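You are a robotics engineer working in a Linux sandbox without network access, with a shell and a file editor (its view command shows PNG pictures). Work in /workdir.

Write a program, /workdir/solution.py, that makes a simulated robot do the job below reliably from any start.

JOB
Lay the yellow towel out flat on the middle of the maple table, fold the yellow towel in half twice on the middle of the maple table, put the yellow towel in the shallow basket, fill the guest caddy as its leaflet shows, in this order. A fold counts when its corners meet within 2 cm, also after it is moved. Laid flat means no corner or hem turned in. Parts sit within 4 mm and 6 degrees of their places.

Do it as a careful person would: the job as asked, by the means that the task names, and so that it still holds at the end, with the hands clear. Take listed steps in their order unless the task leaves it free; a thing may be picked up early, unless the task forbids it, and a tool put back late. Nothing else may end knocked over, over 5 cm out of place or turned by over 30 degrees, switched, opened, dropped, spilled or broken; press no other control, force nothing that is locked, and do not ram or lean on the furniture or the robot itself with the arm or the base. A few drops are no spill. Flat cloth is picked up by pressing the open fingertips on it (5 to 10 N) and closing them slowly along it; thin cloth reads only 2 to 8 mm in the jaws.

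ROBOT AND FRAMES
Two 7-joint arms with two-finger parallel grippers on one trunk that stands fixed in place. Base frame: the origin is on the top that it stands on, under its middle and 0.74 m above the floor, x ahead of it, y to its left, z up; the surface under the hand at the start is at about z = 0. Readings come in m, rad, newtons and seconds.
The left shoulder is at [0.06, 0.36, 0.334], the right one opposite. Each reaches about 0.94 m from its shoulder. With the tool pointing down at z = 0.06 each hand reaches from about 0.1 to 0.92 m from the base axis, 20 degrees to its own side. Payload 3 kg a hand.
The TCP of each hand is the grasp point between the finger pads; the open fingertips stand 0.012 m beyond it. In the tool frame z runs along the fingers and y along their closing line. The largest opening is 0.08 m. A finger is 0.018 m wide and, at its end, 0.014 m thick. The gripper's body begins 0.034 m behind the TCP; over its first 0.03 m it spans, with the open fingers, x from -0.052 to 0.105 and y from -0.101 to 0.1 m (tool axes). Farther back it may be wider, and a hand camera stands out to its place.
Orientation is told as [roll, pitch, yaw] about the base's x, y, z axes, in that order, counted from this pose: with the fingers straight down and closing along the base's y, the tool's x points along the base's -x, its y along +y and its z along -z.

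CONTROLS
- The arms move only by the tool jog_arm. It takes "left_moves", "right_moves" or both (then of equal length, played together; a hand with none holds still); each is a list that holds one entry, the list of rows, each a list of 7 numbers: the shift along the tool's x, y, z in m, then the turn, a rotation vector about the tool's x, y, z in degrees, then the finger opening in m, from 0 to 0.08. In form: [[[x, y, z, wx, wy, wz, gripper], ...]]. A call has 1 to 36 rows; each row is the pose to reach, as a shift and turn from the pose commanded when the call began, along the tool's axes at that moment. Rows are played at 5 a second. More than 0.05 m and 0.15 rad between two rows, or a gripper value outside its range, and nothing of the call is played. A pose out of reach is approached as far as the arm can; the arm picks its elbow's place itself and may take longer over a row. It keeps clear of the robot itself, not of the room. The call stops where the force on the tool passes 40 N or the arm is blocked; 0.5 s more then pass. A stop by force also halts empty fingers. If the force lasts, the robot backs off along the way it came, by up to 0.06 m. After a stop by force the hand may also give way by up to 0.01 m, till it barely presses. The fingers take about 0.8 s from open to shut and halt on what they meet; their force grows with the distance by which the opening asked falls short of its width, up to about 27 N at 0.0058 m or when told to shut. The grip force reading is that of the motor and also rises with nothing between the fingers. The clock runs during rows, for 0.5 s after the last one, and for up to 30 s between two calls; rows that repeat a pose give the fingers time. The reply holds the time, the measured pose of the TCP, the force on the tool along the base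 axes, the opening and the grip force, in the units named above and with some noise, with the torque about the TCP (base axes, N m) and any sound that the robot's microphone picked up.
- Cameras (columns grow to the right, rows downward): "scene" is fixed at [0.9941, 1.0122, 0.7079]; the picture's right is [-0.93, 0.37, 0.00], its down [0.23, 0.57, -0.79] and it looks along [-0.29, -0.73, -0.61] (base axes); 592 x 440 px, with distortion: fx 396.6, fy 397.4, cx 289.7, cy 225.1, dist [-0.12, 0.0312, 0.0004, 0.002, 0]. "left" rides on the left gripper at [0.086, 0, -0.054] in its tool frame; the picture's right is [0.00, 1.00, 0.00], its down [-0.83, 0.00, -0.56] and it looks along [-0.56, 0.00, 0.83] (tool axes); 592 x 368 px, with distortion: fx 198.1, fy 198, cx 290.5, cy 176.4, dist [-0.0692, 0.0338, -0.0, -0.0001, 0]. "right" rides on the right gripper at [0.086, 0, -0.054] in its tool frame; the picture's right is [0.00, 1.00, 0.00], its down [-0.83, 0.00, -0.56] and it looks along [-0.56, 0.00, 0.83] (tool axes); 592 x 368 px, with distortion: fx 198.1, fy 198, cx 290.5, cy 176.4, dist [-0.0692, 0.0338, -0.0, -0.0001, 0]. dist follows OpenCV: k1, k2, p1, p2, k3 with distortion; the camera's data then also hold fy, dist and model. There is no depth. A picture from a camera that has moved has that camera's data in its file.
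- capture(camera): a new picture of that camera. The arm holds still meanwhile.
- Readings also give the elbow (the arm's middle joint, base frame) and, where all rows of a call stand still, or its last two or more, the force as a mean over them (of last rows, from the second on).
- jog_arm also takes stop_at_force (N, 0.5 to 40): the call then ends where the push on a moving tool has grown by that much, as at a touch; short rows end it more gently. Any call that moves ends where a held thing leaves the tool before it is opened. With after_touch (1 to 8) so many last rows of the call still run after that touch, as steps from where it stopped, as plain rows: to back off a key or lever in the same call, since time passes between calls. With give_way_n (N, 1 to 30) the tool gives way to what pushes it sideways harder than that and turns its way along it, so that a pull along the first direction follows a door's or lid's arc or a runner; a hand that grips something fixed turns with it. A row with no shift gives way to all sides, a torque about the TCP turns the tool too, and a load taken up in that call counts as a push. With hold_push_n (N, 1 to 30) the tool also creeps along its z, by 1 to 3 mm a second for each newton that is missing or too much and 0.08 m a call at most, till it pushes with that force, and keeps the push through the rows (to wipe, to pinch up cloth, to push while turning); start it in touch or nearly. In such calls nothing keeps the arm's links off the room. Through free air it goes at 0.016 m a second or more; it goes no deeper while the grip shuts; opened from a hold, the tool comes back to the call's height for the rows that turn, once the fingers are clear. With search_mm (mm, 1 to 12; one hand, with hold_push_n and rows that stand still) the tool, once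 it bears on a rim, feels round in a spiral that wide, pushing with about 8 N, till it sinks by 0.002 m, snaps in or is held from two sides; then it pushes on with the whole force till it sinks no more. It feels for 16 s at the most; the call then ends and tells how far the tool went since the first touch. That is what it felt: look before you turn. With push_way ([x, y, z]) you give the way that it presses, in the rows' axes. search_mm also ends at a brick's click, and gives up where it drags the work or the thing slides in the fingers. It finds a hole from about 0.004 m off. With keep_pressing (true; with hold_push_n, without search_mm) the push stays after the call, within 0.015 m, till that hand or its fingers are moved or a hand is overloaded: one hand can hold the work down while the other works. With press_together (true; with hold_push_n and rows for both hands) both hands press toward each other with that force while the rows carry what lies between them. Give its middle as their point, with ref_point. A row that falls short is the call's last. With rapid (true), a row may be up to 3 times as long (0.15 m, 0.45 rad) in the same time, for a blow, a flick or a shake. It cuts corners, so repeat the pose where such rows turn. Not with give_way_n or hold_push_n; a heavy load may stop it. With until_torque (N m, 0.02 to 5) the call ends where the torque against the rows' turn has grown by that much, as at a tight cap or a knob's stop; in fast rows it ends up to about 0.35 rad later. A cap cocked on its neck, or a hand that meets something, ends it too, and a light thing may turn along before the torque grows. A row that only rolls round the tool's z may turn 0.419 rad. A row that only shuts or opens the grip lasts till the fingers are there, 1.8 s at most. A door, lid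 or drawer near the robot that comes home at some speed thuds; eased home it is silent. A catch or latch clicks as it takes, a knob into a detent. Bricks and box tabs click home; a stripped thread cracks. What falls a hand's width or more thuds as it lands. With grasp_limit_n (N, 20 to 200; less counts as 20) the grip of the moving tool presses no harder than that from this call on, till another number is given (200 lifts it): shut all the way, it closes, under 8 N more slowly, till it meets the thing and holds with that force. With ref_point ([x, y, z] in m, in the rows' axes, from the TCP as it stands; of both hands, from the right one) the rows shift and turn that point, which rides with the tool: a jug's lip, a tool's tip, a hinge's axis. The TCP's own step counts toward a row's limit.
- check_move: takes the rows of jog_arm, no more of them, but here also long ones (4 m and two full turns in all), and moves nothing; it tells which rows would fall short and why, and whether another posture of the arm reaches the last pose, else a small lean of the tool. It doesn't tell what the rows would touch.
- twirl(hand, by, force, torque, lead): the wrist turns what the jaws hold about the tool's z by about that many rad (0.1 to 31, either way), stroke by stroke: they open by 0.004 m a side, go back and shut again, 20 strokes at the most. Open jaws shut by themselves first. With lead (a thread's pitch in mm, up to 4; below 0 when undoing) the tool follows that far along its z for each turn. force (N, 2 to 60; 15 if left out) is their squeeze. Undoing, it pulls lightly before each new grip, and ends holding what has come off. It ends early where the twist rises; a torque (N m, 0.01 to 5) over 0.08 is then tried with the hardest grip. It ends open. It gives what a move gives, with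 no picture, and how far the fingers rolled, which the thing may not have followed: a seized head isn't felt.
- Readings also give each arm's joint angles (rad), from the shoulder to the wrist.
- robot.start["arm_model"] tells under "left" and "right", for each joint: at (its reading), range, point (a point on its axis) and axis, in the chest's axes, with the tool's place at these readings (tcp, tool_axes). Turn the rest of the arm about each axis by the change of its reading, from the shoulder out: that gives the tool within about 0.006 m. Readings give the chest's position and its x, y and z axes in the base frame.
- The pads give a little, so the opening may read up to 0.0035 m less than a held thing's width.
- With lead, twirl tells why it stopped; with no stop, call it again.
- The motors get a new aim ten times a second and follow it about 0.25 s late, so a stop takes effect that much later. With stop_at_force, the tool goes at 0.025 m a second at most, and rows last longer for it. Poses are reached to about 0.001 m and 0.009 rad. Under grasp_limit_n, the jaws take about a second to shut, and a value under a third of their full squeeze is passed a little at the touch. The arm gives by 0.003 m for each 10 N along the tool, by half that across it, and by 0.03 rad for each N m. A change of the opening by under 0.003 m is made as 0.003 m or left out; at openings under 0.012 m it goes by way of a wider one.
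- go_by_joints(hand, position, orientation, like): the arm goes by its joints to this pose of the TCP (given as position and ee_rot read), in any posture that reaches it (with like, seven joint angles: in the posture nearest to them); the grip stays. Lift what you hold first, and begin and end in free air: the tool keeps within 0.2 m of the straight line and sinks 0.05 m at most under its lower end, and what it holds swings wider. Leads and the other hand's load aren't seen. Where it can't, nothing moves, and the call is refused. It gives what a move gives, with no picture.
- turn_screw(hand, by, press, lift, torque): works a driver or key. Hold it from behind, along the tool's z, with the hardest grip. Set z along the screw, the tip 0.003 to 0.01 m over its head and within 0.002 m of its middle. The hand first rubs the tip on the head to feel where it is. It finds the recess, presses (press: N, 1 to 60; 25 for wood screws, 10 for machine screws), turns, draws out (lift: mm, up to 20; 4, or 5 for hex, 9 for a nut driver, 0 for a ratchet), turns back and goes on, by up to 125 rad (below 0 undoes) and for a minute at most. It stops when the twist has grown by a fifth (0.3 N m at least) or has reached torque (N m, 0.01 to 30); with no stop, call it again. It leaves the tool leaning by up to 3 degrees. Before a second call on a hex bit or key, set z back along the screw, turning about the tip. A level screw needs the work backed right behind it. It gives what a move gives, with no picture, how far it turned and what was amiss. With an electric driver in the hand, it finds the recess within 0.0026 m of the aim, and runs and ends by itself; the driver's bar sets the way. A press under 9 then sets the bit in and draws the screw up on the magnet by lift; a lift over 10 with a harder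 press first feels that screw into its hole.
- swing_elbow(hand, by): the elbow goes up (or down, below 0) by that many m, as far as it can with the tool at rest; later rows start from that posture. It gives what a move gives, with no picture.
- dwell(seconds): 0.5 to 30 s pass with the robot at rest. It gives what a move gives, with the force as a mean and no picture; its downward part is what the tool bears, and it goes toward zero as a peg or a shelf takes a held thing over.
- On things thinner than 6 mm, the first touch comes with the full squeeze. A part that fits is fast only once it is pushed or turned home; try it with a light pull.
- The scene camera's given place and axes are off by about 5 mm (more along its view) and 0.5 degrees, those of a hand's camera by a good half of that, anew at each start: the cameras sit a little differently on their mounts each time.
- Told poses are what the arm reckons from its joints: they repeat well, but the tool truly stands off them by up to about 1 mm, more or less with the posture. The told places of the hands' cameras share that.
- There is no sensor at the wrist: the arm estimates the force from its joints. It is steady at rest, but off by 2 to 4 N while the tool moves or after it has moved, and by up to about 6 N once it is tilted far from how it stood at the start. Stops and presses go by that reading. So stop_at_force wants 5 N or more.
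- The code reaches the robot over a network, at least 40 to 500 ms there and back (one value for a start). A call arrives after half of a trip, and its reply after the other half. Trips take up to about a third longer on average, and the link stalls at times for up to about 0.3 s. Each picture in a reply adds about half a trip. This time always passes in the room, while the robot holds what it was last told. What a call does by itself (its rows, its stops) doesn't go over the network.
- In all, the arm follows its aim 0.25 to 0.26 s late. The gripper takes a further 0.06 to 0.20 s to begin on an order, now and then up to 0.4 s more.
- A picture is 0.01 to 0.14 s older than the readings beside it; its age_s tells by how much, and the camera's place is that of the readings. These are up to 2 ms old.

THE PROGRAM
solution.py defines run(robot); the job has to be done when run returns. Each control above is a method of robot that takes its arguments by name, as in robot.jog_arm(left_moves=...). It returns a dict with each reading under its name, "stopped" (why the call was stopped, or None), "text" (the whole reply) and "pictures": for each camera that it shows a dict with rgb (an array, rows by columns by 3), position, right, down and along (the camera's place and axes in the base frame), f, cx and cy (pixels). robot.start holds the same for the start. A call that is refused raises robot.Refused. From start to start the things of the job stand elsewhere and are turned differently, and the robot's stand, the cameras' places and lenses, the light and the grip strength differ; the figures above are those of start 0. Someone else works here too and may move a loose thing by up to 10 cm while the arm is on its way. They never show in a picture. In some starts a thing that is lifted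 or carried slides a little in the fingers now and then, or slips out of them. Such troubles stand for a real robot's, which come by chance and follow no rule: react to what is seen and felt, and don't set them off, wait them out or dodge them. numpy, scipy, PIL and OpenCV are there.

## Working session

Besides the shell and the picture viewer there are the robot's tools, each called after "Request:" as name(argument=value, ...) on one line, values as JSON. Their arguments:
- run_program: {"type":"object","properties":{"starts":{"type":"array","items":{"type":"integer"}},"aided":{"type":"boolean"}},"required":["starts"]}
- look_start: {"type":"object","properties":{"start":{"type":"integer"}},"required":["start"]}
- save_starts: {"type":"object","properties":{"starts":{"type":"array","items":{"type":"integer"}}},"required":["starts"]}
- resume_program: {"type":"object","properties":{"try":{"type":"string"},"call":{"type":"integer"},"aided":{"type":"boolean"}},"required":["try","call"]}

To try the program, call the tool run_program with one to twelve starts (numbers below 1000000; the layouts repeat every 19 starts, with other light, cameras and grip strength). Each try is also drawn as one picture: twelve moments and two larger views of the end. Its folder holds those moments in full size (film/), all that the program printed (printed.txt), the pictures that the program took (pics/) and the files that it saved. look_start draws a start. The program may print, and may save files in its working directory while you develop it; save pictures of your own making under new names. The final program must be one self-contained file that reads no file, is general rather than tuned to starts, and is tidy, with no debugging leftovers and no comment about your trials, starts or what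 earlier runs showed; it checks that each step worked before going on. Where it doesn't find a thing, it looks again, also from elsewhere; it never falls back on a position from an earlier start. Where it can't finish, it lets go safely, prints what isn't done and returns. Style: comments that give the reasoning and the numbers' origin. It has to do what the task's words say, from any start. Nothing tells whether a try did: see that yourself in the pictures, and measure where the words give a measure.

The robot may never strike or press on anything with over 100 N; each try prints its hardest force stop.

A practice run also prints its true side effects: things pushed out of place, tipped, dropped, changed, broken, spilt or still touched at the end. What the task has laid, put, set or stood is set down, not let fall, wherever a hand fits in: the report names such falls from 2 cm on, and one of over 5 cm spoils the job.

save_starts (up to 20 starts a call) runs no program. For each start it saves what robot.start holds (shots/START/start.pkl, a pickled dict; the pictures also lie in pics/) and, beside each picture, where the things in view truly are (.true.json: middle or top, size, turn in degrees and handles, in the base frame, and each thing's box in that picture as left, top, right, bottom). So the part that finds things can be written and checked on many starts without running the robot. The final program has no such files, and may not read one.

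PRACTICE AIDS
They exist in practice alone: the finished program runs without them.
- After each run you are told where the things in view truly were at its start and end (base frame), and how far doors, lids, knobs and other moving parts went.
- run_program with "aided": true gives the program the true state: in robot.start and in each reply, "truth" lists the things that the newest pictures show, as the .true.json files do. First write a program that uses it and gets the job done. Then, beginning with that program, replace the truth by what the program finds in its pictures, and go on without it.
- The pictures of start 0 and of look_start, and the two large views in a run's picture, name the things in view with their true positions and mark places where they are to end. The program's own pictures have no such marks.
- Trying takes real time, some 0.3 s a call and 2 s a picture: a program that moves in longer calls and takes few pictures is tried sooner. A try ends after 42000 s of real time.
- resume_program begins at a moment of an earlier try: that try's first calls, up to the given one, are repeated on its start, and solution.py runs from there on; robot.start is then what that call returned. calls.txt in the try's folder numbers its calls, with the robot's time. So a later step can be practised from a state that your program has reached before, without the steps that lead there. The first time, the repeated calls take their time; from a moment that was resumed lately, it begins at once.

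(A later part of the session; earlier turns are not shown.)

```bash
cd /workdir; ls runs | tail -15; cat dev/t26.py; for s in 704 707 710 718; do echo == $s; grep -v "^S \|merit" runs/070_*$s*/log.txt | cut -c1-230 | grep -n "check\|Trouble\|GAP\|lifted\|laid" | head -40; done
```

```text
067_start611
068_start405
069_start412
070_start700
070_start701
070_start702
070_start703
070_start704
070_start705
070_start706
070_start707
070_start708
070_start709
070_start710
070_start718
exec(open('/workdir/dev/mock.py').read())
import re
def note(*a): pass
# the picture before each check line, rectified, with true corners
tiles=[]
for spec in sys.argv[2:]:
    d='/workdir/runs/'+spec
    pics=sorted(glob.glob(d+'/pics/*.png'),key=lambda p:int(os.path.basename(p).split('_')[0]))[3:]
    L=[l for l in open(d+'/log.txt') if 'merit' not in l]
    pairs=[pics[i-1] for i,p in enumerate(pics) if 'scene' in p]
    k=-1; last=None
    for i,l in enumerate(L):
        if re.match(r'\w+ t=\d+/',l): k+=1
        if l.startswith('check') and l.split()[1] in sys.argv[1]:
            w=l.split(); c=np.array(eval(w[4])); C=np.array(eval(re.search(r'\[\[.*\]\]',L[i-1]).group()))/1000
            if last is not None and np.abs(C-last).max()<.004: continue
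            last=C
            P=Picture(load(pairs[k-1]),np.zeros(6)); H=.15 if w[1]!='1' else .225; res=H/140
            U,V=np.meshgrid(np.arange(-H,H,res),np.arange(-H,H,res))
            im=P.read(P.rgb[...,::-1].copy(),at(c+np.stack([V,U],-1),.005*int(w[1])))[0].copy()
            im=cv2.convertScaleAbs(im,alpha=170/np.median(im[100:180,100:180,1]))
            for n,q in enumerate(C[np.argsort(C[:,2])]): cv2.circle(im,tuple(((q[:2]-c)[::-1]/res+140).astype(int).tolist()),2,[(255,0,0),(0,160,0),(0,0,255),(0,0,0)][n],-1)
            cv2.putText(im,'%s %s %s'%(spec[-3:],w[2],w[3]),(1,12),0,.42,(0,0,255),1); tiles.append(im)
cv2.imwrite('/workdir/v/a.png',grid(tiles,5))
== 704
26:Trouble: a pinch came up empty. 
34:check 1 [-6.0,4.2] 12.27 [0.587,0.307] 90.6
36:  lifted 0.0042 0.0042
37:  laid 0.0038 0.0042
38:look t=346/829 a0.51 278x209@630,266,91 f17 [[728,408,7],[719,408,3],[727,134,3],[729,133,10]] 0.49 GAP2 [9,0] [2,-1]
39:look t=352/835 a0.51 278x209@625,270,91 f13 [[728,408,7],[719,408,3],[727,134,3],[729,133,10]] 0.49 GAP2 [9,0] [2,-1]
40:check 2 [1.8,8.1] 14.75 [0.628,0.268] 90.57
41:Trouble: the towel's corners do not meet. 
42:look t=357/842 a0.51 277x209@630,266,91 f16 [[728,408,7],[719,408,3],[727,134,3],[729,133,10]] 0.49 GAP2 [9,0] [2,-1]
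43:look t=363/848 a0.51 278x208@625,271,91 f13 [[728,408,7],[719,408,3],[727,134,3],[729,133,10]] 0.49 GAP2 [9,0] [2,-1]
44:check 2 [1.4,7.9] 14.33 [0.628,0.268] 90.54
45:Trouble: the towel's corners do not meet. 
46:look t=371/857 a0.51 278x209@631,266,91 f16 [[728,408,7],[719,408,3],[727,134,3],[729,133,10]] 0.49 GAP2 [9,0] [2,-1]
47:look t=377/863 a0.51 278x208@626,270,91 f12 [[728,408,7],[719,408,3],[727,134,3],[729,133,10]] 0.49 GAP2 [9,0] [2,-1]
48:check 2 [1.6,7.5] 14.27 [0.628,0.268] 90.64
49:Trouble: the towel's corners do not meet. 
50:Trouble: the towel's corners do not meet. 
51:look t=382/870 a0.52 281x213@632,265,91 f18 [[728,408,7],[719,408,3],[727,134,3],[729,133,10]] 0.49 GAP2 [9,0] [2,-1]
64:Trouble: stopped in row 3 (left hand): the held thing left the tool; the commanded pose is now the measured one. 
== 707
33:check 1 [-3.3,3.5] 10.74 [0.586,0.254] 89.81
35:  lifted 0.0041 0.0044
36:  laid 0.0041 0.0041
37:look t=327/913 a0.49 276x204@613,216,89 f18 [[716,78,9],[709,78,3],[714,353,4],[719,354,10]] 0.5 GAP2 [7,0] [5,1]
38:look t=335/921 a0.50 277x205@617,218,89 f14 [[716,78,9],[709,78,3],[714,353,4],[719,354,10]] 0.5 GAP2 [7,0] [5,1]
39:check 2 [1.3,2.0] 16.02 [0.615,0.217] 89.41
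40:Trouble: the towel's corners do not meet. 
41:look t=340/927 a0.49 276x204@613,216,89 f18 [[716,78,9],[709,78,3],[714,353,4],[719,354,10]] 0.5 GAP2 [7,0] [5,1]
42:look t=345/932 a0.50 277x205@617,218,89 f14 [[716,78,9],[709,78,3],[714,353,4],[719,354,10]] 0.5 GAP2 [7,0] [5,1]
43:check 2 [1.3,2.1] 16.1 [0.615,0.217] 89.44
44:Trouble: the towel's corners do not meet. 
45:look t=351/938 a0.49 276x204@613,216,89 f19 [[716,78,9],[709,78,3],[714,353,4],[719,354,10]] 0.5 GAP2 [7,0] [5,1]
46:look t=356/943 a0.50 277x205@617,218,89 f14 [[716,78,9],[709,78,3],[714,353,4],[719,354,10]] 0.5 GAP2 [7,0] [5,1]
47:check 2 [1.2,2.3] 16.44 [0.615,0.217] 89.38
48:Trouble: the towel's corners do not meet. 
49:Trouble: the towel's corners do not meet. 
50:look t=360/948 a0.50 279x207@613,216,90 f19 [[716,78,9],[709,78,3],[714,353,4],[719,354,10]] 0.5 GAP2 [7,0] [5,1]
55:Trouble: a pinch came up empty. 
66:Trouble: a pinch came up empty. 
== 710
11:Trouble: the towel does not hang from the hand. 
17:Trouble: a pinch came up empty. 
35:check 1 [-3.0,7.3] 10.9 [0.592,0.275] 89.54
37:  lifted 0.004 0.004
38:  laid 0.0038 0.004
39:look t=347/928 a0.50 278x207@627,209,90 f21 [[725,345,6],[728,345,12],[724,72,8],[716,70,3]] 0.49 GAP2 [3,0] [8,2]
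40:look t=355/935 a0.51 278x209@621,210,89 f18 [[725,345,6],[728,345,12],[724,72,8],[716,70,3]] 0.49 GAP2 [3,0] [8,2]
41:check 2 [-1.0,5.4] 19.4 [0.624,0.209] 89.43
42:Trouble: the towel's corners do not meet. 
43:look t=360/941 a0.50 278x207@627,209,90 f21 [[725,345,6],[728,345,12],[724,72,8],[716,70,3]] 0.49 GAP2 [3,0] [8,2]
44:look t=365/947 a0.51 278x209@621,209,89 f18 [[725,345,6],[728,345,12],[724,72,8],[716,70,3]] 0.49 GAP2 [3,0] [8,2]
45:check 2 [-1.2,5.3] 19.73 [0.624,0.209] 89.51
46:Trouble: the towel's corners do not meet. 
47:look t=371/953 a0.50 278x207@627,209,90 f21 [[725,345,6],[728,345,12],[724,72,8],[716,70,3]] 0.49 GAP2 [3,0] [8,2]
48:look t=378/960 a0.51 279x209@621,210,89 f18 [[725,345,6],[728,345,12],[724,72,8],[716,70,3]] 0.49 GAP2 [3,0] [8,2]
49:check 2 [-1.1,5.1] 19.59 [0.624,0.209] 89.39
50:Trouble: the towel's corners do not meet. 
51:Trouble: the towel's corners do not meet. 
52:look t=383/966 a0.51 281x212@629,207,90 f25 [[725,345,6],[728,345,12],[724,72,8],[716,70,3]] 0.49 GAP2 [3,0] [8,2]
58:Trouble: stopped in row 5 (right hand): the held thing left the tool; the commanded pose is now the measured one. 
== 718
23:check 1 [1.0,5.9] 8.416 [0.586,-0.09] 90.19
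25:  lifted 0.0053 0.0051
26:  laid 0.0051 0.005
27:look t=214/529 a0.51 277x208@613,-118,91 f13 [[718,-255,3],[720,-253,10],[717,22,11],[714,19,3]] 0.5 GAP2 [2,2] [3,3]
28:look t=219/534 a0.51 278x208@619,-114,91 f9 [[718,-255,3],[720,-253,10],[717,22,11],[714,19,3]] 0.5 GAP2 [2,2] [3,3]
29:check 2 [-0.6,3.7] 11.05 [0.616,-0.116] 90.68
30:Trouble: the towel's corners do not meet. 
31:look t=223/537 a0.51 277x208@614,-118,91 f12 [[718,-255,3],[720,-253,10],[717,22,11],[714,19,3]] 0.5 GAP2 [2,2] [3,3]
32:look t=227/541 a0.51 278x208@619,-113,91 f9 [[718,-255,3],[720,-253,10],[717,22,11],[714,19,3]] 0.5 GAP2 [2,2] [3,3]
33:check 2 [-0.1,3.7] 10.78 [0.616,-0.115] 90.8
34:Trouble: the towel's corners do not meet. 
35:look t=232/545 a0.50 276x208@613,-118,91 f13 [[718,-255,3],[720,-253,10],[717,22,11],[714,19,3]] 0.5 GAP2 [2,2] [3,3]
36:look t=236/549 a0.51 278x208@619,-113,91 f8 [[718,-255,3],[720,-253,10],[717,22,11],[714,19,3]] 0.5 GAP2 [2,2] [3,3]
37:check 2 [-0.9,3.4] 10.49 [0.616,-0.116] 90.86
39:  lifted 0.008 0.0077
40:  laid 0.007 0.0067
41:look t=268/692 a0.26 209x144@588,-154,91 f8 [[663,-251,7],[651,-253,3],[661,-256,21],[668,-248,12]] 0.27 GAP4 18
42:look t=272/697 a0.27 210x145@595,-149,91 f10 [[663,-251,7],[651,-253,3],[661,-256,21],[668,-248,12]] 0.27 GAP4 18
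43:check 4 [1.4,5.9] 9.318 [0.591,-0.151] 91.18
49:look t=329/923 a0.22 200x127@511,188,173 f16 [[616,239,15],[621,227,11],[611,229,32],[610,243,21]] 0.24 GAP4 19
50:look t=333/928 a0.22 202x124@514,194,173 f15 [[616,239,15],[621,227,11],[611,229,32],[610,243,21]] 0.24 GAP4 19
52:look t=343/951 a0.24 202x142@510,181,172 f24 [[620,240,15],[624,228,11],[616,229,31],[613,245,21]] 0.25 GAP4 20
53:look t=348/956 a0.24 203x139@514,188,171 f20 [[620,240,15],[624,228,11],[616,229,31],[613,245,21]] 0.25 GAP4 20
57:look t=373/1104 a0.22 203x119@500,168,172 f20 [[600,228,16],[602,224,11],[603,200,30],[599,224,23]] 0.23 GAP4 28
58:look t=377/1108 a0.22 205x118@503,175,171 f19 [[600,228,16],[602,224,11],[603,200,30],[599,224,23]] 0.23 GAP4 28
60:look t=386/1125 a0.25 203x136@500,161,168 f13 [[605,227,16],[606,223,11],[605,199,30],[603,224,23]] 0.26 GAP4 28
61:look t=390/1129 a0.25 205x140@502,168,171 f12 [[605,227,16],[606,223,11],[605,199,30],[603,224,23]] 0.26 GAP4 28
65:look t=418/1246 a0.20 206x110@505,176,176 f15 [[607,225,16],[615,208,11],[606,208,29],[603,228,22]] 0.22 GAP4 23
66:look t=422/1249 a0.20 207x111@506,183,176 f14 [[607,225,16],[615,208,11],[606,208,29],[603,228,22]] 0.22 GAP4 23
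68:look t=432/1273 a0.22 205x121@505,178,174 f11 [[611,230,16],[619,213,11],[609,212,30],[607,232,22]] 0.23 GAP4 22
69:look t=436/1278 a0.22 207x121@507,185,174 f10 [[611,230,16],[619,213,11],[609,212,30],[607,232,22]] 0.23 GAP4 22
73:look t=463/1450 a0.20 206x110@507,159,167 f16 [[610,197,16],[611,195,11],[611,172,28],[606,199,22]] 0.21 GAP4 27
74:look t=468/1455 a0.20 208x109@509,166,166 f16 [[610,197,16],[611,195,11],[611,172,28],[606,199,22]] 0.21 GAP4 27
76:look t=476/1476 a0.22 208x120@509,161,166 f14 [[619,200,16],[619,198,11],[617,174,29],[615,203,22]] 0.23 GAP4 29
77:look t=481/1481 a0.22 209x120@513,168,167 f16 [[619,200,16],[619,198,11],[617,174,29],[615,203,22]] 0.23 GAP4 29
81:look t=507/1621 a0.21 203x112@508,174,166 f25 [[616,202,17],[610,213,11],[611,175,29],[609,210,22]] 0.22 GAP4 38
82:look t=511/1626 a0.21 203x111@510,182,167 f25 [[616,202,17],[610,213,11],[611,175,29],[609,210,22]] 0.22 GAP4 38
84:look t=520/1649 a0.22 205x124@508,176,164 f15 [[619,208,18],[613,219,11],[616,175,29],[614,212,23]] 0.24 GAP4 44
```

```bash
cd /workdir; python3 dev/t26.py 2 070_start700 070_start701 070_start704 070_start705 070_start706 070_start707 070_start708 070_start709 070_start710 070_start718
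```

```text
(no output)
```

View /workdir/v/a.png

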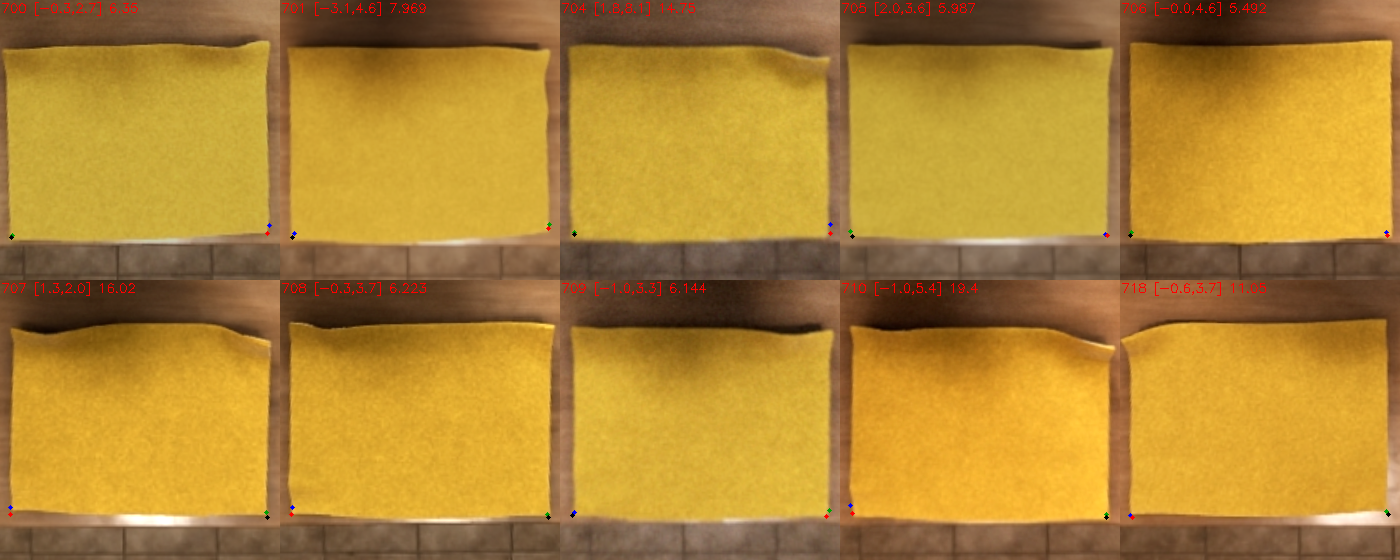

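```bash
cd /workdir; for r in 04 05 06 07; do for d in runs/${r}?_start*; do f=$d/log.txt; [ -f $f ] && grep -m1 "^check 2" $f | awk -v d=$d '{printf "%s %s %s\n", substr(d,6), $3, $4}'; done; done | awk '{r=substr($1,1,3); a[r]=a[r] " " int($3+0.5)} END{for(k in a) print k, a[k]}' | sort; diff <(sed -n '/def fold/,/---- stowing/p' dev/src_057/5_towel.py) <(sed -n '/def fold/,/---- stowing/p' src/5_towel.py); ls dev
```

```text
058  7 5 20 6 5 9 5 6 7 8 8 5
059  17 18 11 17 14 15 20 11 10 12
064  9
065  7
066  5
067  6 6 7 6 7 7 11 6 7 6 6 9
070  6 8 15 6 5 16 6 6 19 11
1c1
<     def fold(self, box, layers):
---
>     def fold(self, layers):
3,6c3,6
<         Turned, and drawn in over the table's edge, they stay straight and together.  Returns
<         the folded towel's rectangle; the new crease is its near side."""
<         robot, edge = self.robot, self.room.edge + 0.008
<         kind = ONE_LAYER if layers == 1 else TWO_LAYERS
---
>         Turned, and drawn in over the table's edge, they stay straight and together; the new
>         crease ends as the near side."""
>         robot, edge, kind = self.robot, self.room.edge, STACK[layers]
>         box = self.inspect(layers)
9,22c9,24
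< 
<         def strain(angle):
<             poses = back_to_back(box.middle, kind.z, span, angle, lean)
<             return max(robot.arm[hand].stretch(*pose[:2]) for hand, pose in poses.items())
<         angle = min(box.angle - 90, box.angle + 90, key=strain)
<         self.pinch(back_to_back(box.middle, kind.z, span, angle, lean), kind)
<         high, y, near = length + 0.028, self.y_fold + span / 2, edge - 0.218
<         self.together([back_to_back(box.middle, high, span, angle, lean)], step=0.03)
<         self.together([back_to_back(box.middle + t * ([0.6, y] - box.middle), high, span, angle + t * (90 - angle), lean)
<                        for t in np.arange(1, 7) / 6] + [back_to_back([edge, y], high, span, roll=25)], rest=3)
<         report(robot, 'hang')  #DBG
<         self.together([back_to_back([x, y], z, span, roll=roll) for x, z, roll in (
<             (edge, high - 0.09, 25), (edge - 0.045, 0.04, 20), (edge - 0.1, 0.032, 15), (near, 0.024 + 0.004 * layers, 10))],
<             step=0.025)
---
>         side = 1 if self.middle[1] > 0 else -1  # the nearer arm takes the far end of the line
>         angle = nearest(box.angle + 90, 90 - 90 * side, 180)
>         line, high, y = box.middle, length + 0.028, self.y_fold + span / 2
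>         self.pinch(back_to_back(line, kind.z, span, angle, lean), kind)
>         # Two layers doubled read 8 mm and more in the jaws, one alone 7 mm at the most.
>         if layers == 2 and min(map(robot.width, HANDS)) < 0.0075:
>             self.unpinch(HANDS, kind)
>             raise Trouble("a layer of the towel was left behind")
>         self.together([back_to_back(line, high, span, angle, lean)], step=0.03)
>         note('  lifted', *map(robot.width, HANDS))  #DBG
>         # The hanging stack is 3 cm thick at its foot, and all of it has to clear the edge.
>         path = DRAW_IN[layers]
>         self.together([back_to_back(line + t * ([0.6, y] - line), high, span, angle + t * (90 - angle), lean)
>                        for t in np.arange(1, 7) / 6] + [back_to_back([edge + path[0][0], y], high, span, roll=30)], rest=3)
>         self.together([back_to_back([edge + x, y], z, span, roll=roll) for x, z, roll in path], step=0.025)
>         note('  laid', *map(robot.width, HANDS))  #DBG
25,27c27
<         folded, flaw = self.measure(np.array([near - 0.02 + half[1], y]), 2 * layers * LAYER - 0.003)
<         self.check(folded, flaw, half)
<         return folded
---
>         self.box, self.ends = Box(np.array([edge + path[-1][0] - 0.02 + half[1], y]), 90, half), 90 - angle
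E.pkl
M.pkl
base0.py
cl0.py
col.py
d1.py
dbg.py
e1.py
e10.py
e11.py
e12.py
e13.py
e14.py
e15.py
e16.py
e17.py
e18.py
e19.py
e2.py
e20.py
e21.py
e22.py
e23.py
e24.py
e25.py
e26.py
e27.py
e3.py
e4.py
e5.py
e6.py
e7.py
e8.py
e9.py
fit0.py
fit1.py
kin0.py
lay2.py
layouts.py
m_c.py
m_caddy.py
m_f2_head.txt
m_fold.py
m_jam.py
m_room.py
m_s.py
m_s_head.txt
m_spread.py
m_stow.py
m_stow_head.txt
m_x.py
mk_stow.py
mock.py
mont.py
ortho.py
ortho2.py
queue_405.txt
queue_412.txt
src_047
src_057
src_058
src_059
src_067
stow_table.txt
sv.py
t1.py
t10.py
t11.py
t12.py
t13.py
t14.py
t15.py
t16.py
t2.py
t20.py
t21.py
t22.py
t23.py
t24.py
t25.py
t26.py
t27.py
t28.py
t29.py
t3.py
t30.py
t31.py
t4.py
t5.py
t6.py
t7.py
t8.py
t9.py
util.py
v1.py
vis0.py
x.sh
x1.sh
```

```bash
cd /workdir; diff <(sed -n '/def fold/,/---- stowing/p' dev/src_067/5_towel.py) <(sed -n '/def fold/,/---- stowing/p' src/5_towel.py);  diff <(sed -n '/def fold/,/---- stowing/p' dev/src_058/5_towel.py) <(sed -n '/def fold/,/---- stowing/p' dev/src_059/5_towel.py); grep -n "DRAW_IN\|^STACK" dev/src_067/5_towel.py; for d in runs/067_* runs/070_*; do grep -m1 -B4 "^check 2" $d/log.txt | grep "lifted\|laid\|check" | tr '\n' ' ' | cut -c1-100; echo; done
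```

```text
11,13c11,12
<         # The lower of two layers only rises well into a pinch that is set on its own middle.
<         line, skew = (box.middle, -SKEW * side) if layers == 1 else (box.middle - [0, side * SHIFT / 2], 0)
<         self.pinch(back_to_back(line, kind.z, span, angle, lean, skew=skew), kind)
---
>         line, high, y = box.middle, length + 0.028, self.y_fold + span / 2
>         self.pinch(back_to_back(line, kind.z, span, angle, lean), kind)
15,19c14,15
<         whole = layers == 1 or min(map(robot.width, HANDS)) > 0.007
<         high, y, near = length + 0.028, self.y_fold + span / 2, edge - 0.21
<         self.together([back_to_back(line, high, span, angle, lean)], step=0.03)
<         note('  lifted', kind.push, *map(robot.width, HANDS))  #DBG
<         if not whole or not all(map(self.holds, HANDS)):
---
>         if layers == 2 and min(map(robot.width, HANDS)) < 0.0075:
>             self.unpinch(HANDS, kind)
20a17,18
>         self.together([back_to_back(line, high, span, angle, lean)], step=0.03)
>         note('  lifted', *map(robot.width, HANDS))  #DBG
21a20
>         path = DRAW_IN[layers]
23,26c22,23
<                        for t in np.arange(1, 7) / 6] + [back_to_back([edge + 0.033, y], high, span, roll=30)], rest=3)
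<         path = ((edge + 0.033, high - 0.085, 30), (edge - 0.032, 0.042, 25), (edge - 0.092, 0.034, 15),
<                 (near, 0.024 + 0.004 * layers, 10))
<         self.together([back_to_back([x, y], z, span, roll=roll) for x, z, roll in path], step=0.025)
---
>                        for t in np.arange(1, 7) / 6] + [back_to_back([edge + path[0][0], y], high, span, roll=30)], rest=3)
>         self.together([back_to_back([edge + x, y], z, span, roll=roll) for x, z, roll in path], step=0.025)
30c27
<         self.box, self.ends = Box(np.array([near - 0.02 + half[1], y]), 90, half), 90 - angle
---
>         self.box, self.ends = Box(np.array([edge + path[-1][0] - 0.02 + half[1], y]), 90, half), 90 - angle
7c7
<         length, span = box.half[0], 2 * box.half[1] - 0.04
---
>         length, span = box.half[0], 2 * box.half[1] - 0.03 - 0.01 * layers
9,16c9,11
< 
<         def strain(angle):
<             poses = back_to_back(box.middle, kind.z, span, angle, lean)
<             return max(robot.arm[hand].stretch(*pose[:2]) for hand, pose in poses.items())
<         angle = min(box.angle - 90, box.angle + 90, key=strain)
<         # The lower half of the first fold ends on the inside, where it creeps back by about
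<         # 1 cm when the stack is bent, so it is left that much longer.
<         bias = 0.005 if layers == 1 else 0.0
---
>         side = 1 if self.middle[1] > 0 else -1  # the nearer arm takes the far end of the line
>         bias, twist = CREASE[layers]
>         angle = nearest(box.angle + 90, 90 - 90 * side, 180) + twist * side
20a16
>         note('  lifted', *map(robot.width, HANDS))  #DBG
25a22
>         note('  laid', *map(robot.width, HANDS))  #DBG
27c24
<         half = np.array([box.half[1], (length + bias) / 2])
---
>         half = np.array([box.half[1], (length + bias / 2) / 2])
8:STACK = {1: Pinch(0.05, 0.018, 8), 2: Pinch(0.056, 0.023, 10), 4: Pinch(WIDE, 0.032, 10)}
10:STACK[2], STACK[4] = STACK[2]._replace(push=10 + 4 * int(_V[0])), STACK[4]._replace(push=10 + 6 * int(_V[1]))  #DBG
  lifted 8 0.0042 0.006   laid 0.0042 0.0041 check 2 [2.9,3.6] 6.379 [0.624,0.271] 89.96 

  lifted 8 0.0044 0.006   laid 0.0044 0.0059 check 2 [4.4,3.0] 6.383 [0.625,0.178] 90.25 

  lifted 8 0.0059 0.0044   laid 0.0056 0.0041 check 2 [-1.3,7.7] 6.677 [0.627,0.185] 89.58 

  lifted 8 0.0059 0.0058   laid 0.0058 0.0056 check 2 [2.6,4.4] 5.746 [0.623,0.272] 90.28 

  lifted 8 0.0041 0.0054   laid 0.0041 0.0054 check 2 [-0.3,5.4] 6.688 [0.624,-0.119] 91.49 

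  lifted 8 0.0046 0.0046   laid 0.0046 0.0043 check 2 [2.8,5.2] 6.512 [0.622,0.278] 89.5 

  lifted 8 0.0065 0.0047   laid 0.0065 0.004 check 2 [2.3,4.5] 10.68 [0.623,0.159] 89.53 

  lifted 8 0.0043 0.0056   laid 0.0043 0.0055 check 2 [2.5,5.5] 6.21 [0.626,0.185] 90.79 

  lifted 8 0.0047 0.0047   laid 0.0047 0.0047 check 2 [1.5,4.9] 6.806 [0.617,0.181] 89.93 

  lifted 8 0.0044 0.0044   laid 0.0044 0.0044 check 2 [3.8,4.0] 6.369 [0.621,0.267] 89.48 

  lifted 8 0.0047 0.0047   laid 0.0047 0.0047 check 2 [0.3,3.4] 6.049 [0.622,0.281] 90.53 

  lifted 8 0.0044 0.0043   laid 0.0044 0.0043 check 2 [6.7,5.4] 8.609 [0.621,0.178] 90.02 

  lifted 0.0044 0.0044   laid 0.0041 0.0044 check 2 [-0.3,2.7] 6.35 [0.622,0.28] 91.3 

  lifted 0.0039 0.0042   laid 0.0036 0.0039 check 2 [-3.1,4.6] 7.969 [0.623,0.155] 90.65 



  lifted 0.0042 0.0042   laid 0.0038 0.0042 check 2 [1.8,8.1] 14.75 [0.628,0.268] 90.57 

  lifted 0.0056 0.004   laid 0.0052 0.004 check 2 [2.0,3.6] 5.987 [0.62,0.277] 89.9 

  lifted 0.0056 0.0056   laid 0.0056 0.0053 check 2 [-0.0,4.6] 5.492 [0.625,0.187] 90.58 

  lifted 0.0041 0.0044   laid 0.0041 0.0041 check 2 [1.3,2.0] 16.02 [0.615,0.217] 89.41 

  lifted 0.0058 0.004   laid 0.004 0.004 check 2 [-0.3,3.7] 6.223 [0.621,0.276] 90.16 

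  lifted 0.0043 0.0047   laid 0.0043 0.0043 check 2 [-1.0,3.3] 6.144 [0.623,0.077] 89.63 

  lifted 0.004 0.004   laid 0.0038 0.004 check 2 [-1.0,5.4] 19.4 [0.624,0.209] 89.43 

  lifted 0.0053 0.0051   laid 0.0051 0.005 check 2 [-0.6,3.7] 11.05 [0.616,-0.116] 90.68 
```

```bash
cd /workdir; for s in 700 701 705 706 708 709 718; do echo == $s; grep "^S \|^V \|^M \|^check 4" runs/070_start$s/log.txt | head -11 | cut -c1-150; done; cat dev/mock.py | head -40
```

```text
== 700
check 4 [1.293,0.284] 7.232 [0.6,0.242] 85.78
V 0 {'inset': 0.047, 'along': 0.0, 'finish': -0.005}
S start out -14  -3   3   1 | along   5   0   0   6 | z   3   6  11  22 | gap 18 | in  97  90 tcp 149.6 w 46.2 open 0.26 t=310
S pinch out -12  -2   2  -4 | along   7  -1   1   4 | z   3   7  13  24 | gap 15 | in  93  73 tcp 25.4 w 18.9 open 0.20 t=319
S hang  out -13  -4   4  11 | along  -5  -2   2   4 | z  63  68  78  95 | gap 26 | in  93  24 tcp 160.2 w 17.8 open 0.13 t=322
S down  out  -7   1  -1 -10 | along   3  -2   2   2 | z  11  17  22  33 | gap 11 | in  96  77 tcp 38.7 w 17.4 open 0.20 t=329
S open  out  -7   1  -1  -9 | along   3  -2   2   1 | z  11  17  22  32 | gap 11 | in  99 107 tcp 117.0 w 79.5 open 0.26 t=334
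M [-0.7,-2.6] 13.78 [-14.8,-2.8] 2.621
S pat   out  -7   1  -1  -9 | along   4  -2   2   2 | z  11  16  22  32 | gap 11 | in  93  96 tcp 116.0 w 79.5 open 0.26 t=348
M [-0.493,1.146] 13.47 [-13.6,-2.7] 2.254
V 1 {'inset': 0.047, 'along': 0.0, 'finish': 0.005}
== 701
check 4 [0.9,2.3] 8.146 [0.601,0.12] 86.43
V 0 {'inset': 0.055, 'along': 0.0, 'finish': -0.005}
S start out -14  -3   3   0 | along   4   1  -1   8 | z   3   5  10  18 | gap 18 | in  95  82 tcp 149.6 w 45.8 open 0.27 t=430
S pinch out -13  -3   3  -1 | along   7   1  -1   8 | z   3   6  10  19 | gap 18 | in  87  66 tcp 26.8 w 18.5 open 0.19 t=440
S hang  out -10  -2   2   9 | along  -4  -2   2  12 | z  87  89  94 115 | gap 25 | in  88  37 tcp 159.4 w 17.9 open 0.15 t=443
S down  out -31  -2   2  -9 | along  11   1  -1  19 | z  11  11  17  24 | gap 35 | in  77  78 tcp 38.3 w 17.4 open 0.19 t=450
S open  out -34  -2   2 -15 | along   6   1  -1  18 | z  11  11  16  22 | gap 36 | in  89  99 tcp 118.0 w 80.1 open 0.24 t=456
M [4.9,-19.4] 13.21 [-11.4,-1.1] 5.804
S pat   out -38  -1   1 -12 | along   8   1  -1  16 | z  11  11  16  21 | gap 40 | in  84  91 tcp 115.6 w 80.1 open 0.26 t=471
M [4.0,-7.3] 14.11 [-11.1,-0.8] 3.052
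== 705
check 4 [1.8,5.8] 8.879 [0.598,0.243] 90.43
V 0 {'inset': 0.047, 'along': 0.0, 'finish': -0.005}
S start out -20  -1   1  -6 | along   3   1  -1   7 | z   3   3   9  18 | gap 22 | in  98  96 tcp 149.4 w 45.6 open 0.28 t=509
S pinch out -20  -2   2  -6 | along   4   0   0   2 | z   3   3   8  19 | gap 22 | in  92  80 tcp 26.4 w 14.8 open 0.21 t=519
S hang  out -33  -7   7  13 | along   7  -2   2   8 | z  61  47  62  83 | gap 46 | in  78  35 tcp 158.9 w 14.0 open 0.15 t=522
== 706
check 4 [0.6,3.4] 8.271 [0.6,0.153] 89.39
V 0 {'inset': 0.047, 'along': 0.025, 'finish': 0.005}
S start out -25  -2   2  -4 | along  13   2  -2   5 | z   4   3   9  19 | gap 31 | in  71  98 tcp 150.2 w 46.5 open 0.28 t=489
S pinch out -20   1  -1  -6 | along  17   4  -4   3 | z   4   3  10  22 | gap 28 | in  66  80 tcp 26.3 w 17.0 open 0.22 t=500
S hang  out -12  -7   7  16 | along   4   1  -1   4 | z  61  61  78 101 | gap 28 | in  71  23 tcp 159.6 w 15.5 open 0.15 t=503
S down  out   2   7  -7  -9 | along   2  -2   2   0 | z  11  19  23  32 | gap 16 | in  72  77 tcp 38.7 w 14.9 open 0.20 t=511
S open  out   2   7  -7 -11 | along   2  -1   1   1 | z  11  17  23  29 | gap 18 | in  79 102 tcp 116.8 w 79.7 open 0.24 t=517
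== 708
check 4 [0.1,3.8] 8.104 [0.592,0.242] 88.42
V 0 {'inset': 0.047, 'along': 0.0, 'finish': 0.005}
S start out -15  -3   3  -5 | along   7   2  -2   8 | z   3   5  10  18 | gap 20 | in  97  98 tcp 150.2 w 45.6 open 0.27 t=348
S pinch out -14  -3   3  -6 | along   8   3  -3   3 | z   3   5  10  20 | gap 20 | in  90  83 tcp 24.7 w 17.8 open 0.20 t=357
S hang  out -12  -5   5  14 | along  -2  -1   1   6 | z  52  58  67  89 | gap 27 | in  80  40 tcp 159.8 w 17.4 open 0.14 t=359
S down  out  -4  -1   1 -12 | along   5   2  -2   6 | z  11  16  21  33 | gap 15 | in  87  90 tcp 36.5 w 16.4 open 0.20 t=367
S open  out  -4  -1   1 -12 | along   5   2  -2   6 | z  11  16  21  30 | gap 16 | in  95 115 tcp 116.8 w 79.6 open 0.25 t=372
M [-4.2,-12.2] 10.16 [-12.5,-2.4] 0.3315
S pat   out  -5  -1   1 -13 | along   4   2  -2   5 | z  11  16  21  28 | gap 16 | in  95  91 tcp 116.5 w 79.6 open 0.27 t=389
M [-2.0,-2.8] 12.41 [-10.3,-3.2] -0.3709
V 1 {'inset': 0.055, 'along': 0.025, 'finish': 0.005}
== 709
check 4 [-1.12,0.623] 8.765 [0.599,0.044] 86.65
V 0 {'inset': 0.047, 'along': 0.0, 'finish': 0.005}
S start out -10  -1   1   2 | along   2  -1   1   4 | z   3   7  12  24 | gap 12 | in 100  89 tcp 149.9 w 46.0 open 0.27 t=350
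S pinch out  -8  -1   1  -3 | along   3  -1   1   4 | z   3   7  12  29 | gap 9 | in  95  75 tcp 25.4 w 21.5 open 0.19 t=361
S hang  out  -7  -2   2  11 | along  -1  -2   2   8 | z  57  63  72  87 | gap 20 | in  87  25 tcp 158.5 w 18.3 open 0.13 t=364
S down  out   1   2  -2  -2 | along  -3  -3   3  -3 | z  11  17  21  39 | gap 7 | in  99  77 tcp 38.5 w 17.9 open 0.19 t=372
S open  out   0   2  -2  -3 | along  -2  -3   3  -2 | z  11  17  20  34 | gap 7 | in 103 102 tcp 119.5 w 79.6 open 0.25 t=378
M [-1.4,-4.5] 14.98 [-6.8,-4.1] 4.567
S pat   out   0   2  -2  -3 | along  -3  -3   3  -2 | z  11  17  20  34 | gap 7 | in  95  91 tcp 116.0 w 79.6 open 0.25 t=396
M [0.2,-2.3] 16.3 [-5.9,-4.5] 4.057
V 1 {'inset': 0.047, 'along': 0.025, 'finish': -0.005}
== 718
check 4 [1.4,5.9] 9.318 [0.591,-0.151] 91.18
V 0 {'inset': 0.047, 'along': 0.025, 'finish': -0.005}
S start out -15  -3   3  -5 | along   3   1  -1   6 | z   3   7  12  21 | gap 18 | in  75  98 tcp 149.7 w 45.6 open 0.27 t=302
S pinch out -16  -3   3  -7 | along   6   2  -2   1 | z   3   8  12  29 | gap 20 | in  67  83 tcp 25.1 w 18.2 open 0.21 t=312
S hang  out -19  -3   3  17 | along   4  -3   3   6 | z  63  64  74  99 | gap 36 | in  68  34 tcp 157.8 w 17.8 open 0.13 t=314
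S down  out -12  -1   1 -12 | along  12   4  -4   0 | z  11  15  21  36 | gap 21 | in  62  91 tcp 37.1 w 16.8 open 0.19 t=322
S open  out -13  -2   2 -12 | along  10   3  -3   0 | z  11  15  21  32 | gap 19 | in  71 118 tcp 118.2 w 80.0 open 0.24 t=326
M [-8.5,-19.1] 15.37 [-26.6,5.6] 1.603
S pat   out -13  -2   2 -13 | along   9   4  -4   1 | z  11  15  21  31 | gap 20 | in  97  83 tcp 116.1 w 80.0 open 0.25 t=339
M [-6.8,-3.6] 21.89 [-20.8,5.8] 0.6488
V 1 {'inset': 0.047, 'along': 0.0, 'finish': 0.005}
import sys,glob,time,pickle,os
exec(open('/workdir/dev/util.py').read())
for f in sorted(glob.glob('/workdir/src/*.py')): exec(open(f).read())
def report(*a): pass
class Mock:
    class Refused(Exception): pass
    def __init__(s,pics):
        s.start=pickle.load(open('/workdir/shots/0/start.pkl','rb')); s.start.pop('truth',None); s.now=dict(s.start); s.pics=pics; s.k=0; s.w=.005; s.R=None
    def jog_arm(s,**kw):
        now=dict(s.now); now['stopped']=None; now['text']=''
        for h in HANDS:
            if h+'_moves' not in kw: continue
            p=np.array(now[h+'_position']); R=Rotation.from_euler('xyz',now[h+'_ee_rot']).as_matrix()@TOOL_DOWN; lp,lR=p,R
            for r in kw[h+'_moves'][0]:
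                q=p+R@r[:3]; Q=R@Rotation.from_rotvec(r[3:6],degrees=True).as_matrix()
                a=Rotation.from_matrix(lR.T@Q).as_rotvec()
                if np.linalg.norm(q-lp)>.05 or np.linalg.norm(a)>(.419 if np.linalg.norm(a[:2])<1e-4 and np.linalg.norm(q-lp)<1e-5 else .15): print('ROW TOO LONG')
                lp,lR=q,Q
                st=s.R.arm[h].stretch(q,Q)
                if st>.70: print('stretch',h,q.round(3),round(st,3))
                j=s.R.arm[h].posture(q,Q)
                if j is None: print('no posture',h,q.round(3),Rotation.from_matrix(Q@TOOL_DOWN).as_euler('xyz',degrees=True).round())
                else:
                    if abs(j[6]-now[h+'_joint angles'][6])>1: print('WRIST JUMP',h,q.round(3))
                    now[h+'_joint angles']=j.tolist()
            now[h+'_position']=q.tolist(); now[h+'_ee_rot']=Rotation.from_matrix(Q@TOOL_DOWN).as_euler('xyz').tolist(); now[h+'_grip_width']=max(r[6],s.w,.009)
            n=len(kw[h+'_moves'][0])
        now['time']+=n*.2+.8; s.now=now; return now
    def go_by_joints(s,hand,position,orientation,like):
        s.now=dict(s.now); s.now.update({hand+'_position':position,hand+'_ee_rot':orientation,hand+'_joint angles':like,'stopped':None}); return s.now
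    def dwell(s,**k): return s.now
    def capture(s,camera):
        p=s.pics[min(s.k,len(s.pics)-1)]; s.k+=1; return {'pictures':{camera:p}}
def mock_room(robot,s):
    sys.path.insert(0,'/workdir/dev'); import lay2; t=lay2.truth(s)
    B=lambda n,half,d=0:Box(np.array(t[n]['centre'][:2]),t[n]['yaw']+d,np.array(half))
    r=Room.__new__(Room); r.robot=robot; r.y_mid=t['middle of the maple table']['top'][1]; r.edge=.74
    r.tray=B('gray toiletry tray',(.11,.075)); r.caddy=B('bamboo guest caddy',CADDY_HALF); r.homes={"basket":B("shallow basket",BASKET_HALF,-90)}
    r.basket=Box(np.array([.28,r.y_mid+.3]),90,np.array(BASKET_HALF))
    m=r.caddy.corners()[:,1].max()
```

```bash
cd /workdir; cat dev/t24.py; for r in 058 067 070; do python3 dev/t24.py $r 2>/dev/null | cut -c1-200; done; grep -n "SKEW\|SHIFT" dev/src_067/5_towel.py | head -3
```

```text
import glob,re,sys,numpy as np
from scipy import optimize
np.set_printoptions(linewidth=200,suppress=True)
# corners from bottom to top, relative to the mean of the inner two: (out from crease 2, along out from crease 1)
T,B=[],[]; quiet=len(sys.argv)>2
I=lambda a:' '.join('%3d'%round(x) for x in a)
for f in sorted(glob.glob('/workdir/runs/%s_*/log.txt'%sys.argv[1])):
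    L=[l for l in open(f) if 'merit' not in l]; name=f.split('/')[3][9:]; last=None
    for i,l in enumerate(L):
        if l.startswith('check') and '[[' in L[i-1]:
            C=np.array(eval(re.search(r'\[\[.*\]\]',L[i-1]).group()),float); w=l.split(); lay=int(w[1]); mid=np.array(eval(w[4]))*1000; ang=float(w[5])
            if last is not None and lay==last[0] and np.abs(C-last[1]).max()<3: continue
            last=lay,C; chk='%s f%.0f'%(np.round(eval(w[2])).astype(int),float(w[3]))
            u=np.array([np.cos(np.radians(ang)),np.sin(np.radians(ang))]); v=np.array([-u[1],u[0]])
            if lay==4:
                o=np.argsort(C[:,2]); t,h=o[3],o[2]
                if (t-h)%2==0: h=o[1]
                C=C[[(h+2)%4,(t+2)%4,h,t]]; m=C[:,:2].mean(0)-mid; u*=np.sign(m@u); v*=np.sign(m@v); D=C[:,:2]-C[1:3,:2].mean(0)
                d=np.linalg.norm(C[:,None,:2]-C[:,:2],axis=-1); b=C[:,2].min()>8
                if d.max()<35: (B if b else T).append(np.c_[D@v,D@u])
                if not quiet: print(name,'    B' if b else '  4  ','out',I(D@v),' along',I(D@u),' gap %.0f'%d.max(),chk)
            elif lay==2 and not quiet: print(name,'2',L[i-1].split('GAP2')[-1].strip()[:30],chk)
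T,B=np.array(T),np.array(B)
for n,X in(('table',T),('basket',B)): print(n,len(X),'mean out',I(X.mean(0)[:,0]),'along',I(X.mean(0)[:,1]),'sd out',I(X.std(0)[:,0]),'along',I(X.std(0)[:,1]))
def gaps(X,p):
    a,s,b,d=p; k=136/208
    Y=X+np.array([[s,-a-k*s],[0,0],[0,0],[-s,-a+k*s]])+np.array([[b,d],[b,d],[0,0],[0,0]])
    return np.linalg.norm(Y[:,:,None]-Y[:,None],axis=-1).max(axis=(1,2))
for mask in([1,0,0,0],[1,1,0,0],[1,0,1,0],[1,1,1,1]):
    r=optimize.minimize(lambda p:np.mean(gaps(B,p*mask)**4)+np.mean(gaps(T,p*mask)**4),np.ones(4)*3,method='Powell').x*mask
    print('a,s,b,d',I(r),'T',I(gaps(T,r)),'B',I(gaps(B,r)))
for r in([6,5,2,4],[6,5,4,6],[7,4,4,6],[8,4,4,6],[7,4,4,4]): print(r,'T',I(gaps(T,r)),'B',I(gaps(B,r)))
399 2 [-1,1] [2,2] [-2  0] f7
399   4   out  22  29 -29 -114  along  17  51 -51 -82  gap 195 [  8 -14] f26
399 2 [1,2] [7,3] [-1  0] f6
399   4   out -14  -2   2  -4  along   5   1  -1   9  gap 18 [1 3] f8
399     B out -13  -1   1  -4  along  13  -2   2  15  gap 19 [-2  4] f11
400 2 [1,2] [0,2] [ 1 -3] f5
400   4   out -113   0   0 -10  along  -3   0   0   5  gap 113 [-2 -2] f15
400     B out -22  -9   9 -66  along   1   6  -6 -234  gap 247 [13 50] f47
400 2 [0,-5] [1,-3] [-2 -1] f6
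400   4   out -17  -1   1   2  along   4  -1   1   6  gap 19 [2 2] f9
400     B out -12  -1   1  -1  along  11  -4   4  17  gap 20 [1 6] f5
401 2 [0,0] [7,18] [10 -4] f20
401 2 [-2,-2] [3,1] [2 0] f5
401   4   out  47  42 -42  17  along   7 -12  12  31  gap 89 [2 6] f23
401 2 [-18,-11] [3,-9] [ 1 -3] f11
401   4   out  50  38 -38  44  along  16  -7   7  11  gap 88 [-9 -3] f9
401     B out  58  34 -34  53  along 119 112 -112 116  gap 249 [22 50] f54
402 2 [-2,4] [1,3] [2 2] f6
402   4   out -20  -1   1   1  along   5   0   0   2  gap 22 [-1  2] f6
402     B out -14  -1   1   0  along   2  -1   1   3  gap 15 [1 3] f10
403 2 [2,-4] [3,-2] [-2  1] f5
403   4   out -15  -3   3   1  along   6   0   0   7  gap 20 [2 3] f7
403     B out -11  -4   4  -1  along  19  -5   5  20  gap 25 [0 4] f9
404 2 [2,-2] [1,-2] [ 2 -3] f9
404   4   out -18   0   0   2  along   5   0   0   5  gap 20 [2 2] f7
404     B out -10  -1   1   0  along  12   2  -2  13  gap 17 [1 4] f7
405 2 [0,4] [2,2] [ 0 -1] f5
405   4   out -13   0   0  -8  along   5  -1   1  10  gap 14 [0 4] f8
405     B out  -9   0   0 -10  along  17  -5   5  21  gap 28 [-3  3] f11
406 2 [0,4] [3,4] [ 1 -2] f6
406   4   out 109  -2   2 109  along -144  -1   1 -135  gap 181 [ 8 57] f69
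406 2 [3,-1] [10,3] [-1 -2] f8
406   4   out -10  -4   4   2  along  -1   1  -1   7  gap 14 [3 2] f8
406     B out -10  -3   3  -2  along  -6   1  -1  14  gap 21 [0 5] f9
408 2 [2,2] [-2,-1] [-1  0] f7
408   4   out -20   0   0  -1  along   4   0   0   1  gap 20 [-2  2] f7
408     B out -21  -1   1  -1  along -18  -7   7   8  gap 33 [-20   4] f20
408 2 [1,2] [-1,3] [0 0] f6
408   4   out -19   0   0  -1  along   4  -1   1   3  gap 19 [1 2] f8
408     B out -13  -1   1  -1  along  12  -1   1   9  gap 18 [-2  5] f10
412 2 [-1,0] [3,1] [-1  1] f8
412   4   out -19   0   0   0  along   4  -1   1   6  gap 19 [-1  2] f8
412     B out -14  -1   1   2  along  14   1  -1  11  gap 21 [-2  4] f8
414 2 [2,1] [-2,2] [0 0] f8
414   4   out -12  -2   2   1  along   2  -1   1   6  gap 14 [2 4] f10
414     B out  -9  -1   1  -3  along  -2  -5   5   8  gap 14 [-5  0] f6
415 2 [1,1] [3,2] [ 0 -1] f5
415   4   out -18   0   0   1  along   5   0   0   2  gap 19 [-1  1] f7
415     B out -12  -3   3   3  along  -2   3  -3  -2  gap 16 [0 3] f6
table 12 mean out -16  -1   1   0 along   4   0   0   5 sd out   3   1   1   3 along   2   1   1   3
basket 12 mean out -12  -1   1  -1 along   6  -2   2  12 sd out   3   1   1   3 along  11   3   3   6
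a,s,b,d   4   0   0   0 T  17  19  21  19  20  13  14  20  19  19  14  19 B  17  17  15  22  14  24  21  36  16  19  14  16
a,s,b,d   4   2   0   0 T  15  16  19  17  17  14  13  18  17  17  13  16 B  16  18  14  23  13  27  23  36  13  16  14  14
a,s,b,d   5   0   7   0 T  12  15  19  12  18  16   9  20  18  18  10  17 B  16  17  13  20  10  27  20  33  14  15  12  14
a,s,b,d   6   5   4  10 T  14  11  15  13  14  16  14  16  14  14   8  13 B  14  12  10  17  15  23  17  27  14  17  11  17
[6, 5, 2, 4] T  14  11  15  12  14  15  11  16  14  14   9  13 B  14  15  10  19  14  26  23  34   9  13  14  15
[6, 5, 4, 6] T  14  11  15  10  14  17  11  16  14  14   8  13 B  15  14  10  17  14  26  21  31   9  13  13  15
[7, 4, 4, 6] T  12  12  16  11  15  16  12  17  15  15   9  14 B  13  12  11  15  12  24  19  32  10  13  11  16
[8, 4, 4, 6] T  12  13  16  11  15  16  13  17  15  15  10  14 B  12  12  11  15  11  23  19  33   9  12  12  17
[7, 4, 4, 4] T  12  12  16  11  15  16  12  17  15  15   9  14 B  14  14  11  17  12  25  21  33   8  12  13  16
600 2 [2,9] [3,9] [3 4] f6
600   4   out -20  -1   1 -15  along   5   0   0  10  gap 21 [0 5] f12
600     B out -13  -2   2 -12  along  15   2  -2  14  gap 23 [-1  2] f8
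601 2 [4,10] [0,10] [4 3] f6
601   4   out -13  -3   3 -13  along   7   3  -3   8  gap 20 [2 2] f12
601     B out  23  11 -11  12  along -24 -12  12 -18  gap 50 [-18   0] f27
602 2 [6,4] [3,7] [-1  8] f7
603 2 [2,7] [4,7] [3 4] f6
603   4   out -17  -4   4 -14  along   7   2  -2  10  gap 22 [0 5] f13
603     B out -17  -4   4 -14  along  19   4  -4  14  gap 31 [-2  4] f10
604 2 [2,-2] [1,-1] [0 5] f7
604   4   out -14  -1   1  -5  along   3  -1   1   5  gap 15 [3 4] f10
604     B out  -9  -1   1  -5  along  -5  -3   3   6  gap 13 [-9  4] f11
604 2 [3,-5] [3,-5] [1 6] f8
605 2 [3,9] [12,10] [3 5] f7
605   4   out -100   0   0 -97  along 145  -3   3 150  gap 181 [12 56] f63
605 2 [5,4] [3,2] [-2  5] f6
605   4   out -24  -1   1 -16  along  11  -2   2  13  gap 27 [0 9] f12
605     B out -21  -2   2 -13  along  17  -2   2  15  gap 27 [-4  3] f10
606 2 [2,8] [6,9] [2 4] f11
606 2 [2,6] [1,6] [-1  4] f7
606   4   out -10  -3   3 -10  along   4   1  -1   4  gap 13 [-4  5] f9
606     B out  -8  -3   3  -9  along   0  -4   4   5  gap 12 [1 1] f10
607 2 [3,8] [2,7] [2 6] f6
607   4   out -13  -2   2 -10  along  10   7  -7   6  gap 23 [-1  2] f13
607     B out  10   2  -2  12  along  -3  -4   4 -24  gap 31 [-2  3] f11
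608 2 [2,10] [5,11] [2 5] f7
608   4   out -104   0   0 -106  along 138  -4   4 144  gap 182 [10 56] f67
609 2 [0,10] [8,11] [4 4] f6
609   4   out -18  -1   1 -15  along   4   0   0   9  gap 20 [0 6] f13
609 2 [-3,6] [2,7] [4 6] f6
609   4   out -18  -6   6 -17  along   4   1  -1   8  gap 24 [1 8] f13
610 2 [0,7] [4,9] [0 3] f6
610   4   out -14  -3   3 -14  along   5   2  -2  13  gap 23 [2 5] f15
611 2 [0,14] [10,13] [7 5] f9
611   4   out -18  -2   2 -13  along   8   3  -3   9  gap 22 [1 5] f13
table 11 mean out -16  -3   3 -13 along   6   1  -1   9 sd out   4   1   1   3 along   3   2   2   3
basket 6 mean out -10  -2   2  -7 along   7  -1   1   5 sd out  10   2   2   9 along  10   3   3  13
a,s,b,d   4   0   0   0 T  21  18  21  15  26  12  20  20  23  21  21 B  21  28  15  25  13  34
a,s,b,d   5   2   0   0 T  19  20  21  13  23  15  17  20  25  23  19 B  21  25  16  22  14  33
a,s,b,d   4   0   5   0 T  20  18  19  12  24  13  16  20  23  21  16 B  18  24  13  24  12  34
a,s,b,d   5   2   4   3 T  20  20  21  10  22  14  18  19  25  23  19 B  20  24  12  21  14  33
[6, 5, 2, 4] T  22  23  24  11  24  17  20  22  28  26  21 B  23  27  15  22  17  31
[6, 5, 4, 6] T  23  23  24  12  24  17  21  22  28  26  21 B  23  27  14  22  17  31
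[7, 4, 4, 6] T  22  22  22  12  23  17  21  21  27  24  20 B  21  25  12  21  16  33
[8, 4, 4, 6] T  22  21  22  12  23  17  21  22  26  23  20 B  21  25  13  20  16  34
[7, 4, 4, 4] T  22  22  22  11  23  16  19  21  27  24  20 B  21  25  14  21  16  33
700 2 [8,-2] [2,-1] [0 3] f6
700   4   out -14  -3   3   1  along   5   0   0   6  gap 18 [1 0] f7
701 2 [4,-2] [4,-1] [-3  5] f8
701   4   out -14  -3   3   0  along   4   1  -1   8  gap 18 [1 2] f8
704 2 [9,0] [2,-1] [2 8] f15
705 2 [1,3] [5,2] [2 4] f6
705   4   out -20  -1   1  -6  along   3   1  -1   7  gap 22 [2 6] f9
706 2 [3,1] [3,-1] [0 5] f5
706   4   out -25  -2   2  -4  along  13   2  -2   5  gap 31 [1 3] f8
707 2 [7,0] [5,1] [1 2] f16
708 2 [7,-1] [3,1] [0 4] f6
708   4   out -15  -3   3  -5  along   7   2  -2   8  gap 20 [0 4] f8
709 2 [6,-3] [3,-2] [-1  3] f6
709   4   out -10  -1   1   2  along   2  -1   1   4  gap 12 [-1  1] f9
710 2 [3,0] [8,2] [-1  5] f19
718 2 [2,2] [3,3] [-1  4] f11
718   4   out -15  -3   3  -5  along   3   1  -1   6  gap 18 [1 6] f9
table 7 mean out -16  -2   2  -2 along   5   1  -1   6 sd out   5   1   1   3 along   4   1   1   1
14:SKEW, SHIFT = 5, 0.006
341:        line, skew = (box.middle, -SKEW * side) if layers == 1 else (box.middle - [0, side * SHIFT / 2], 0)
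```

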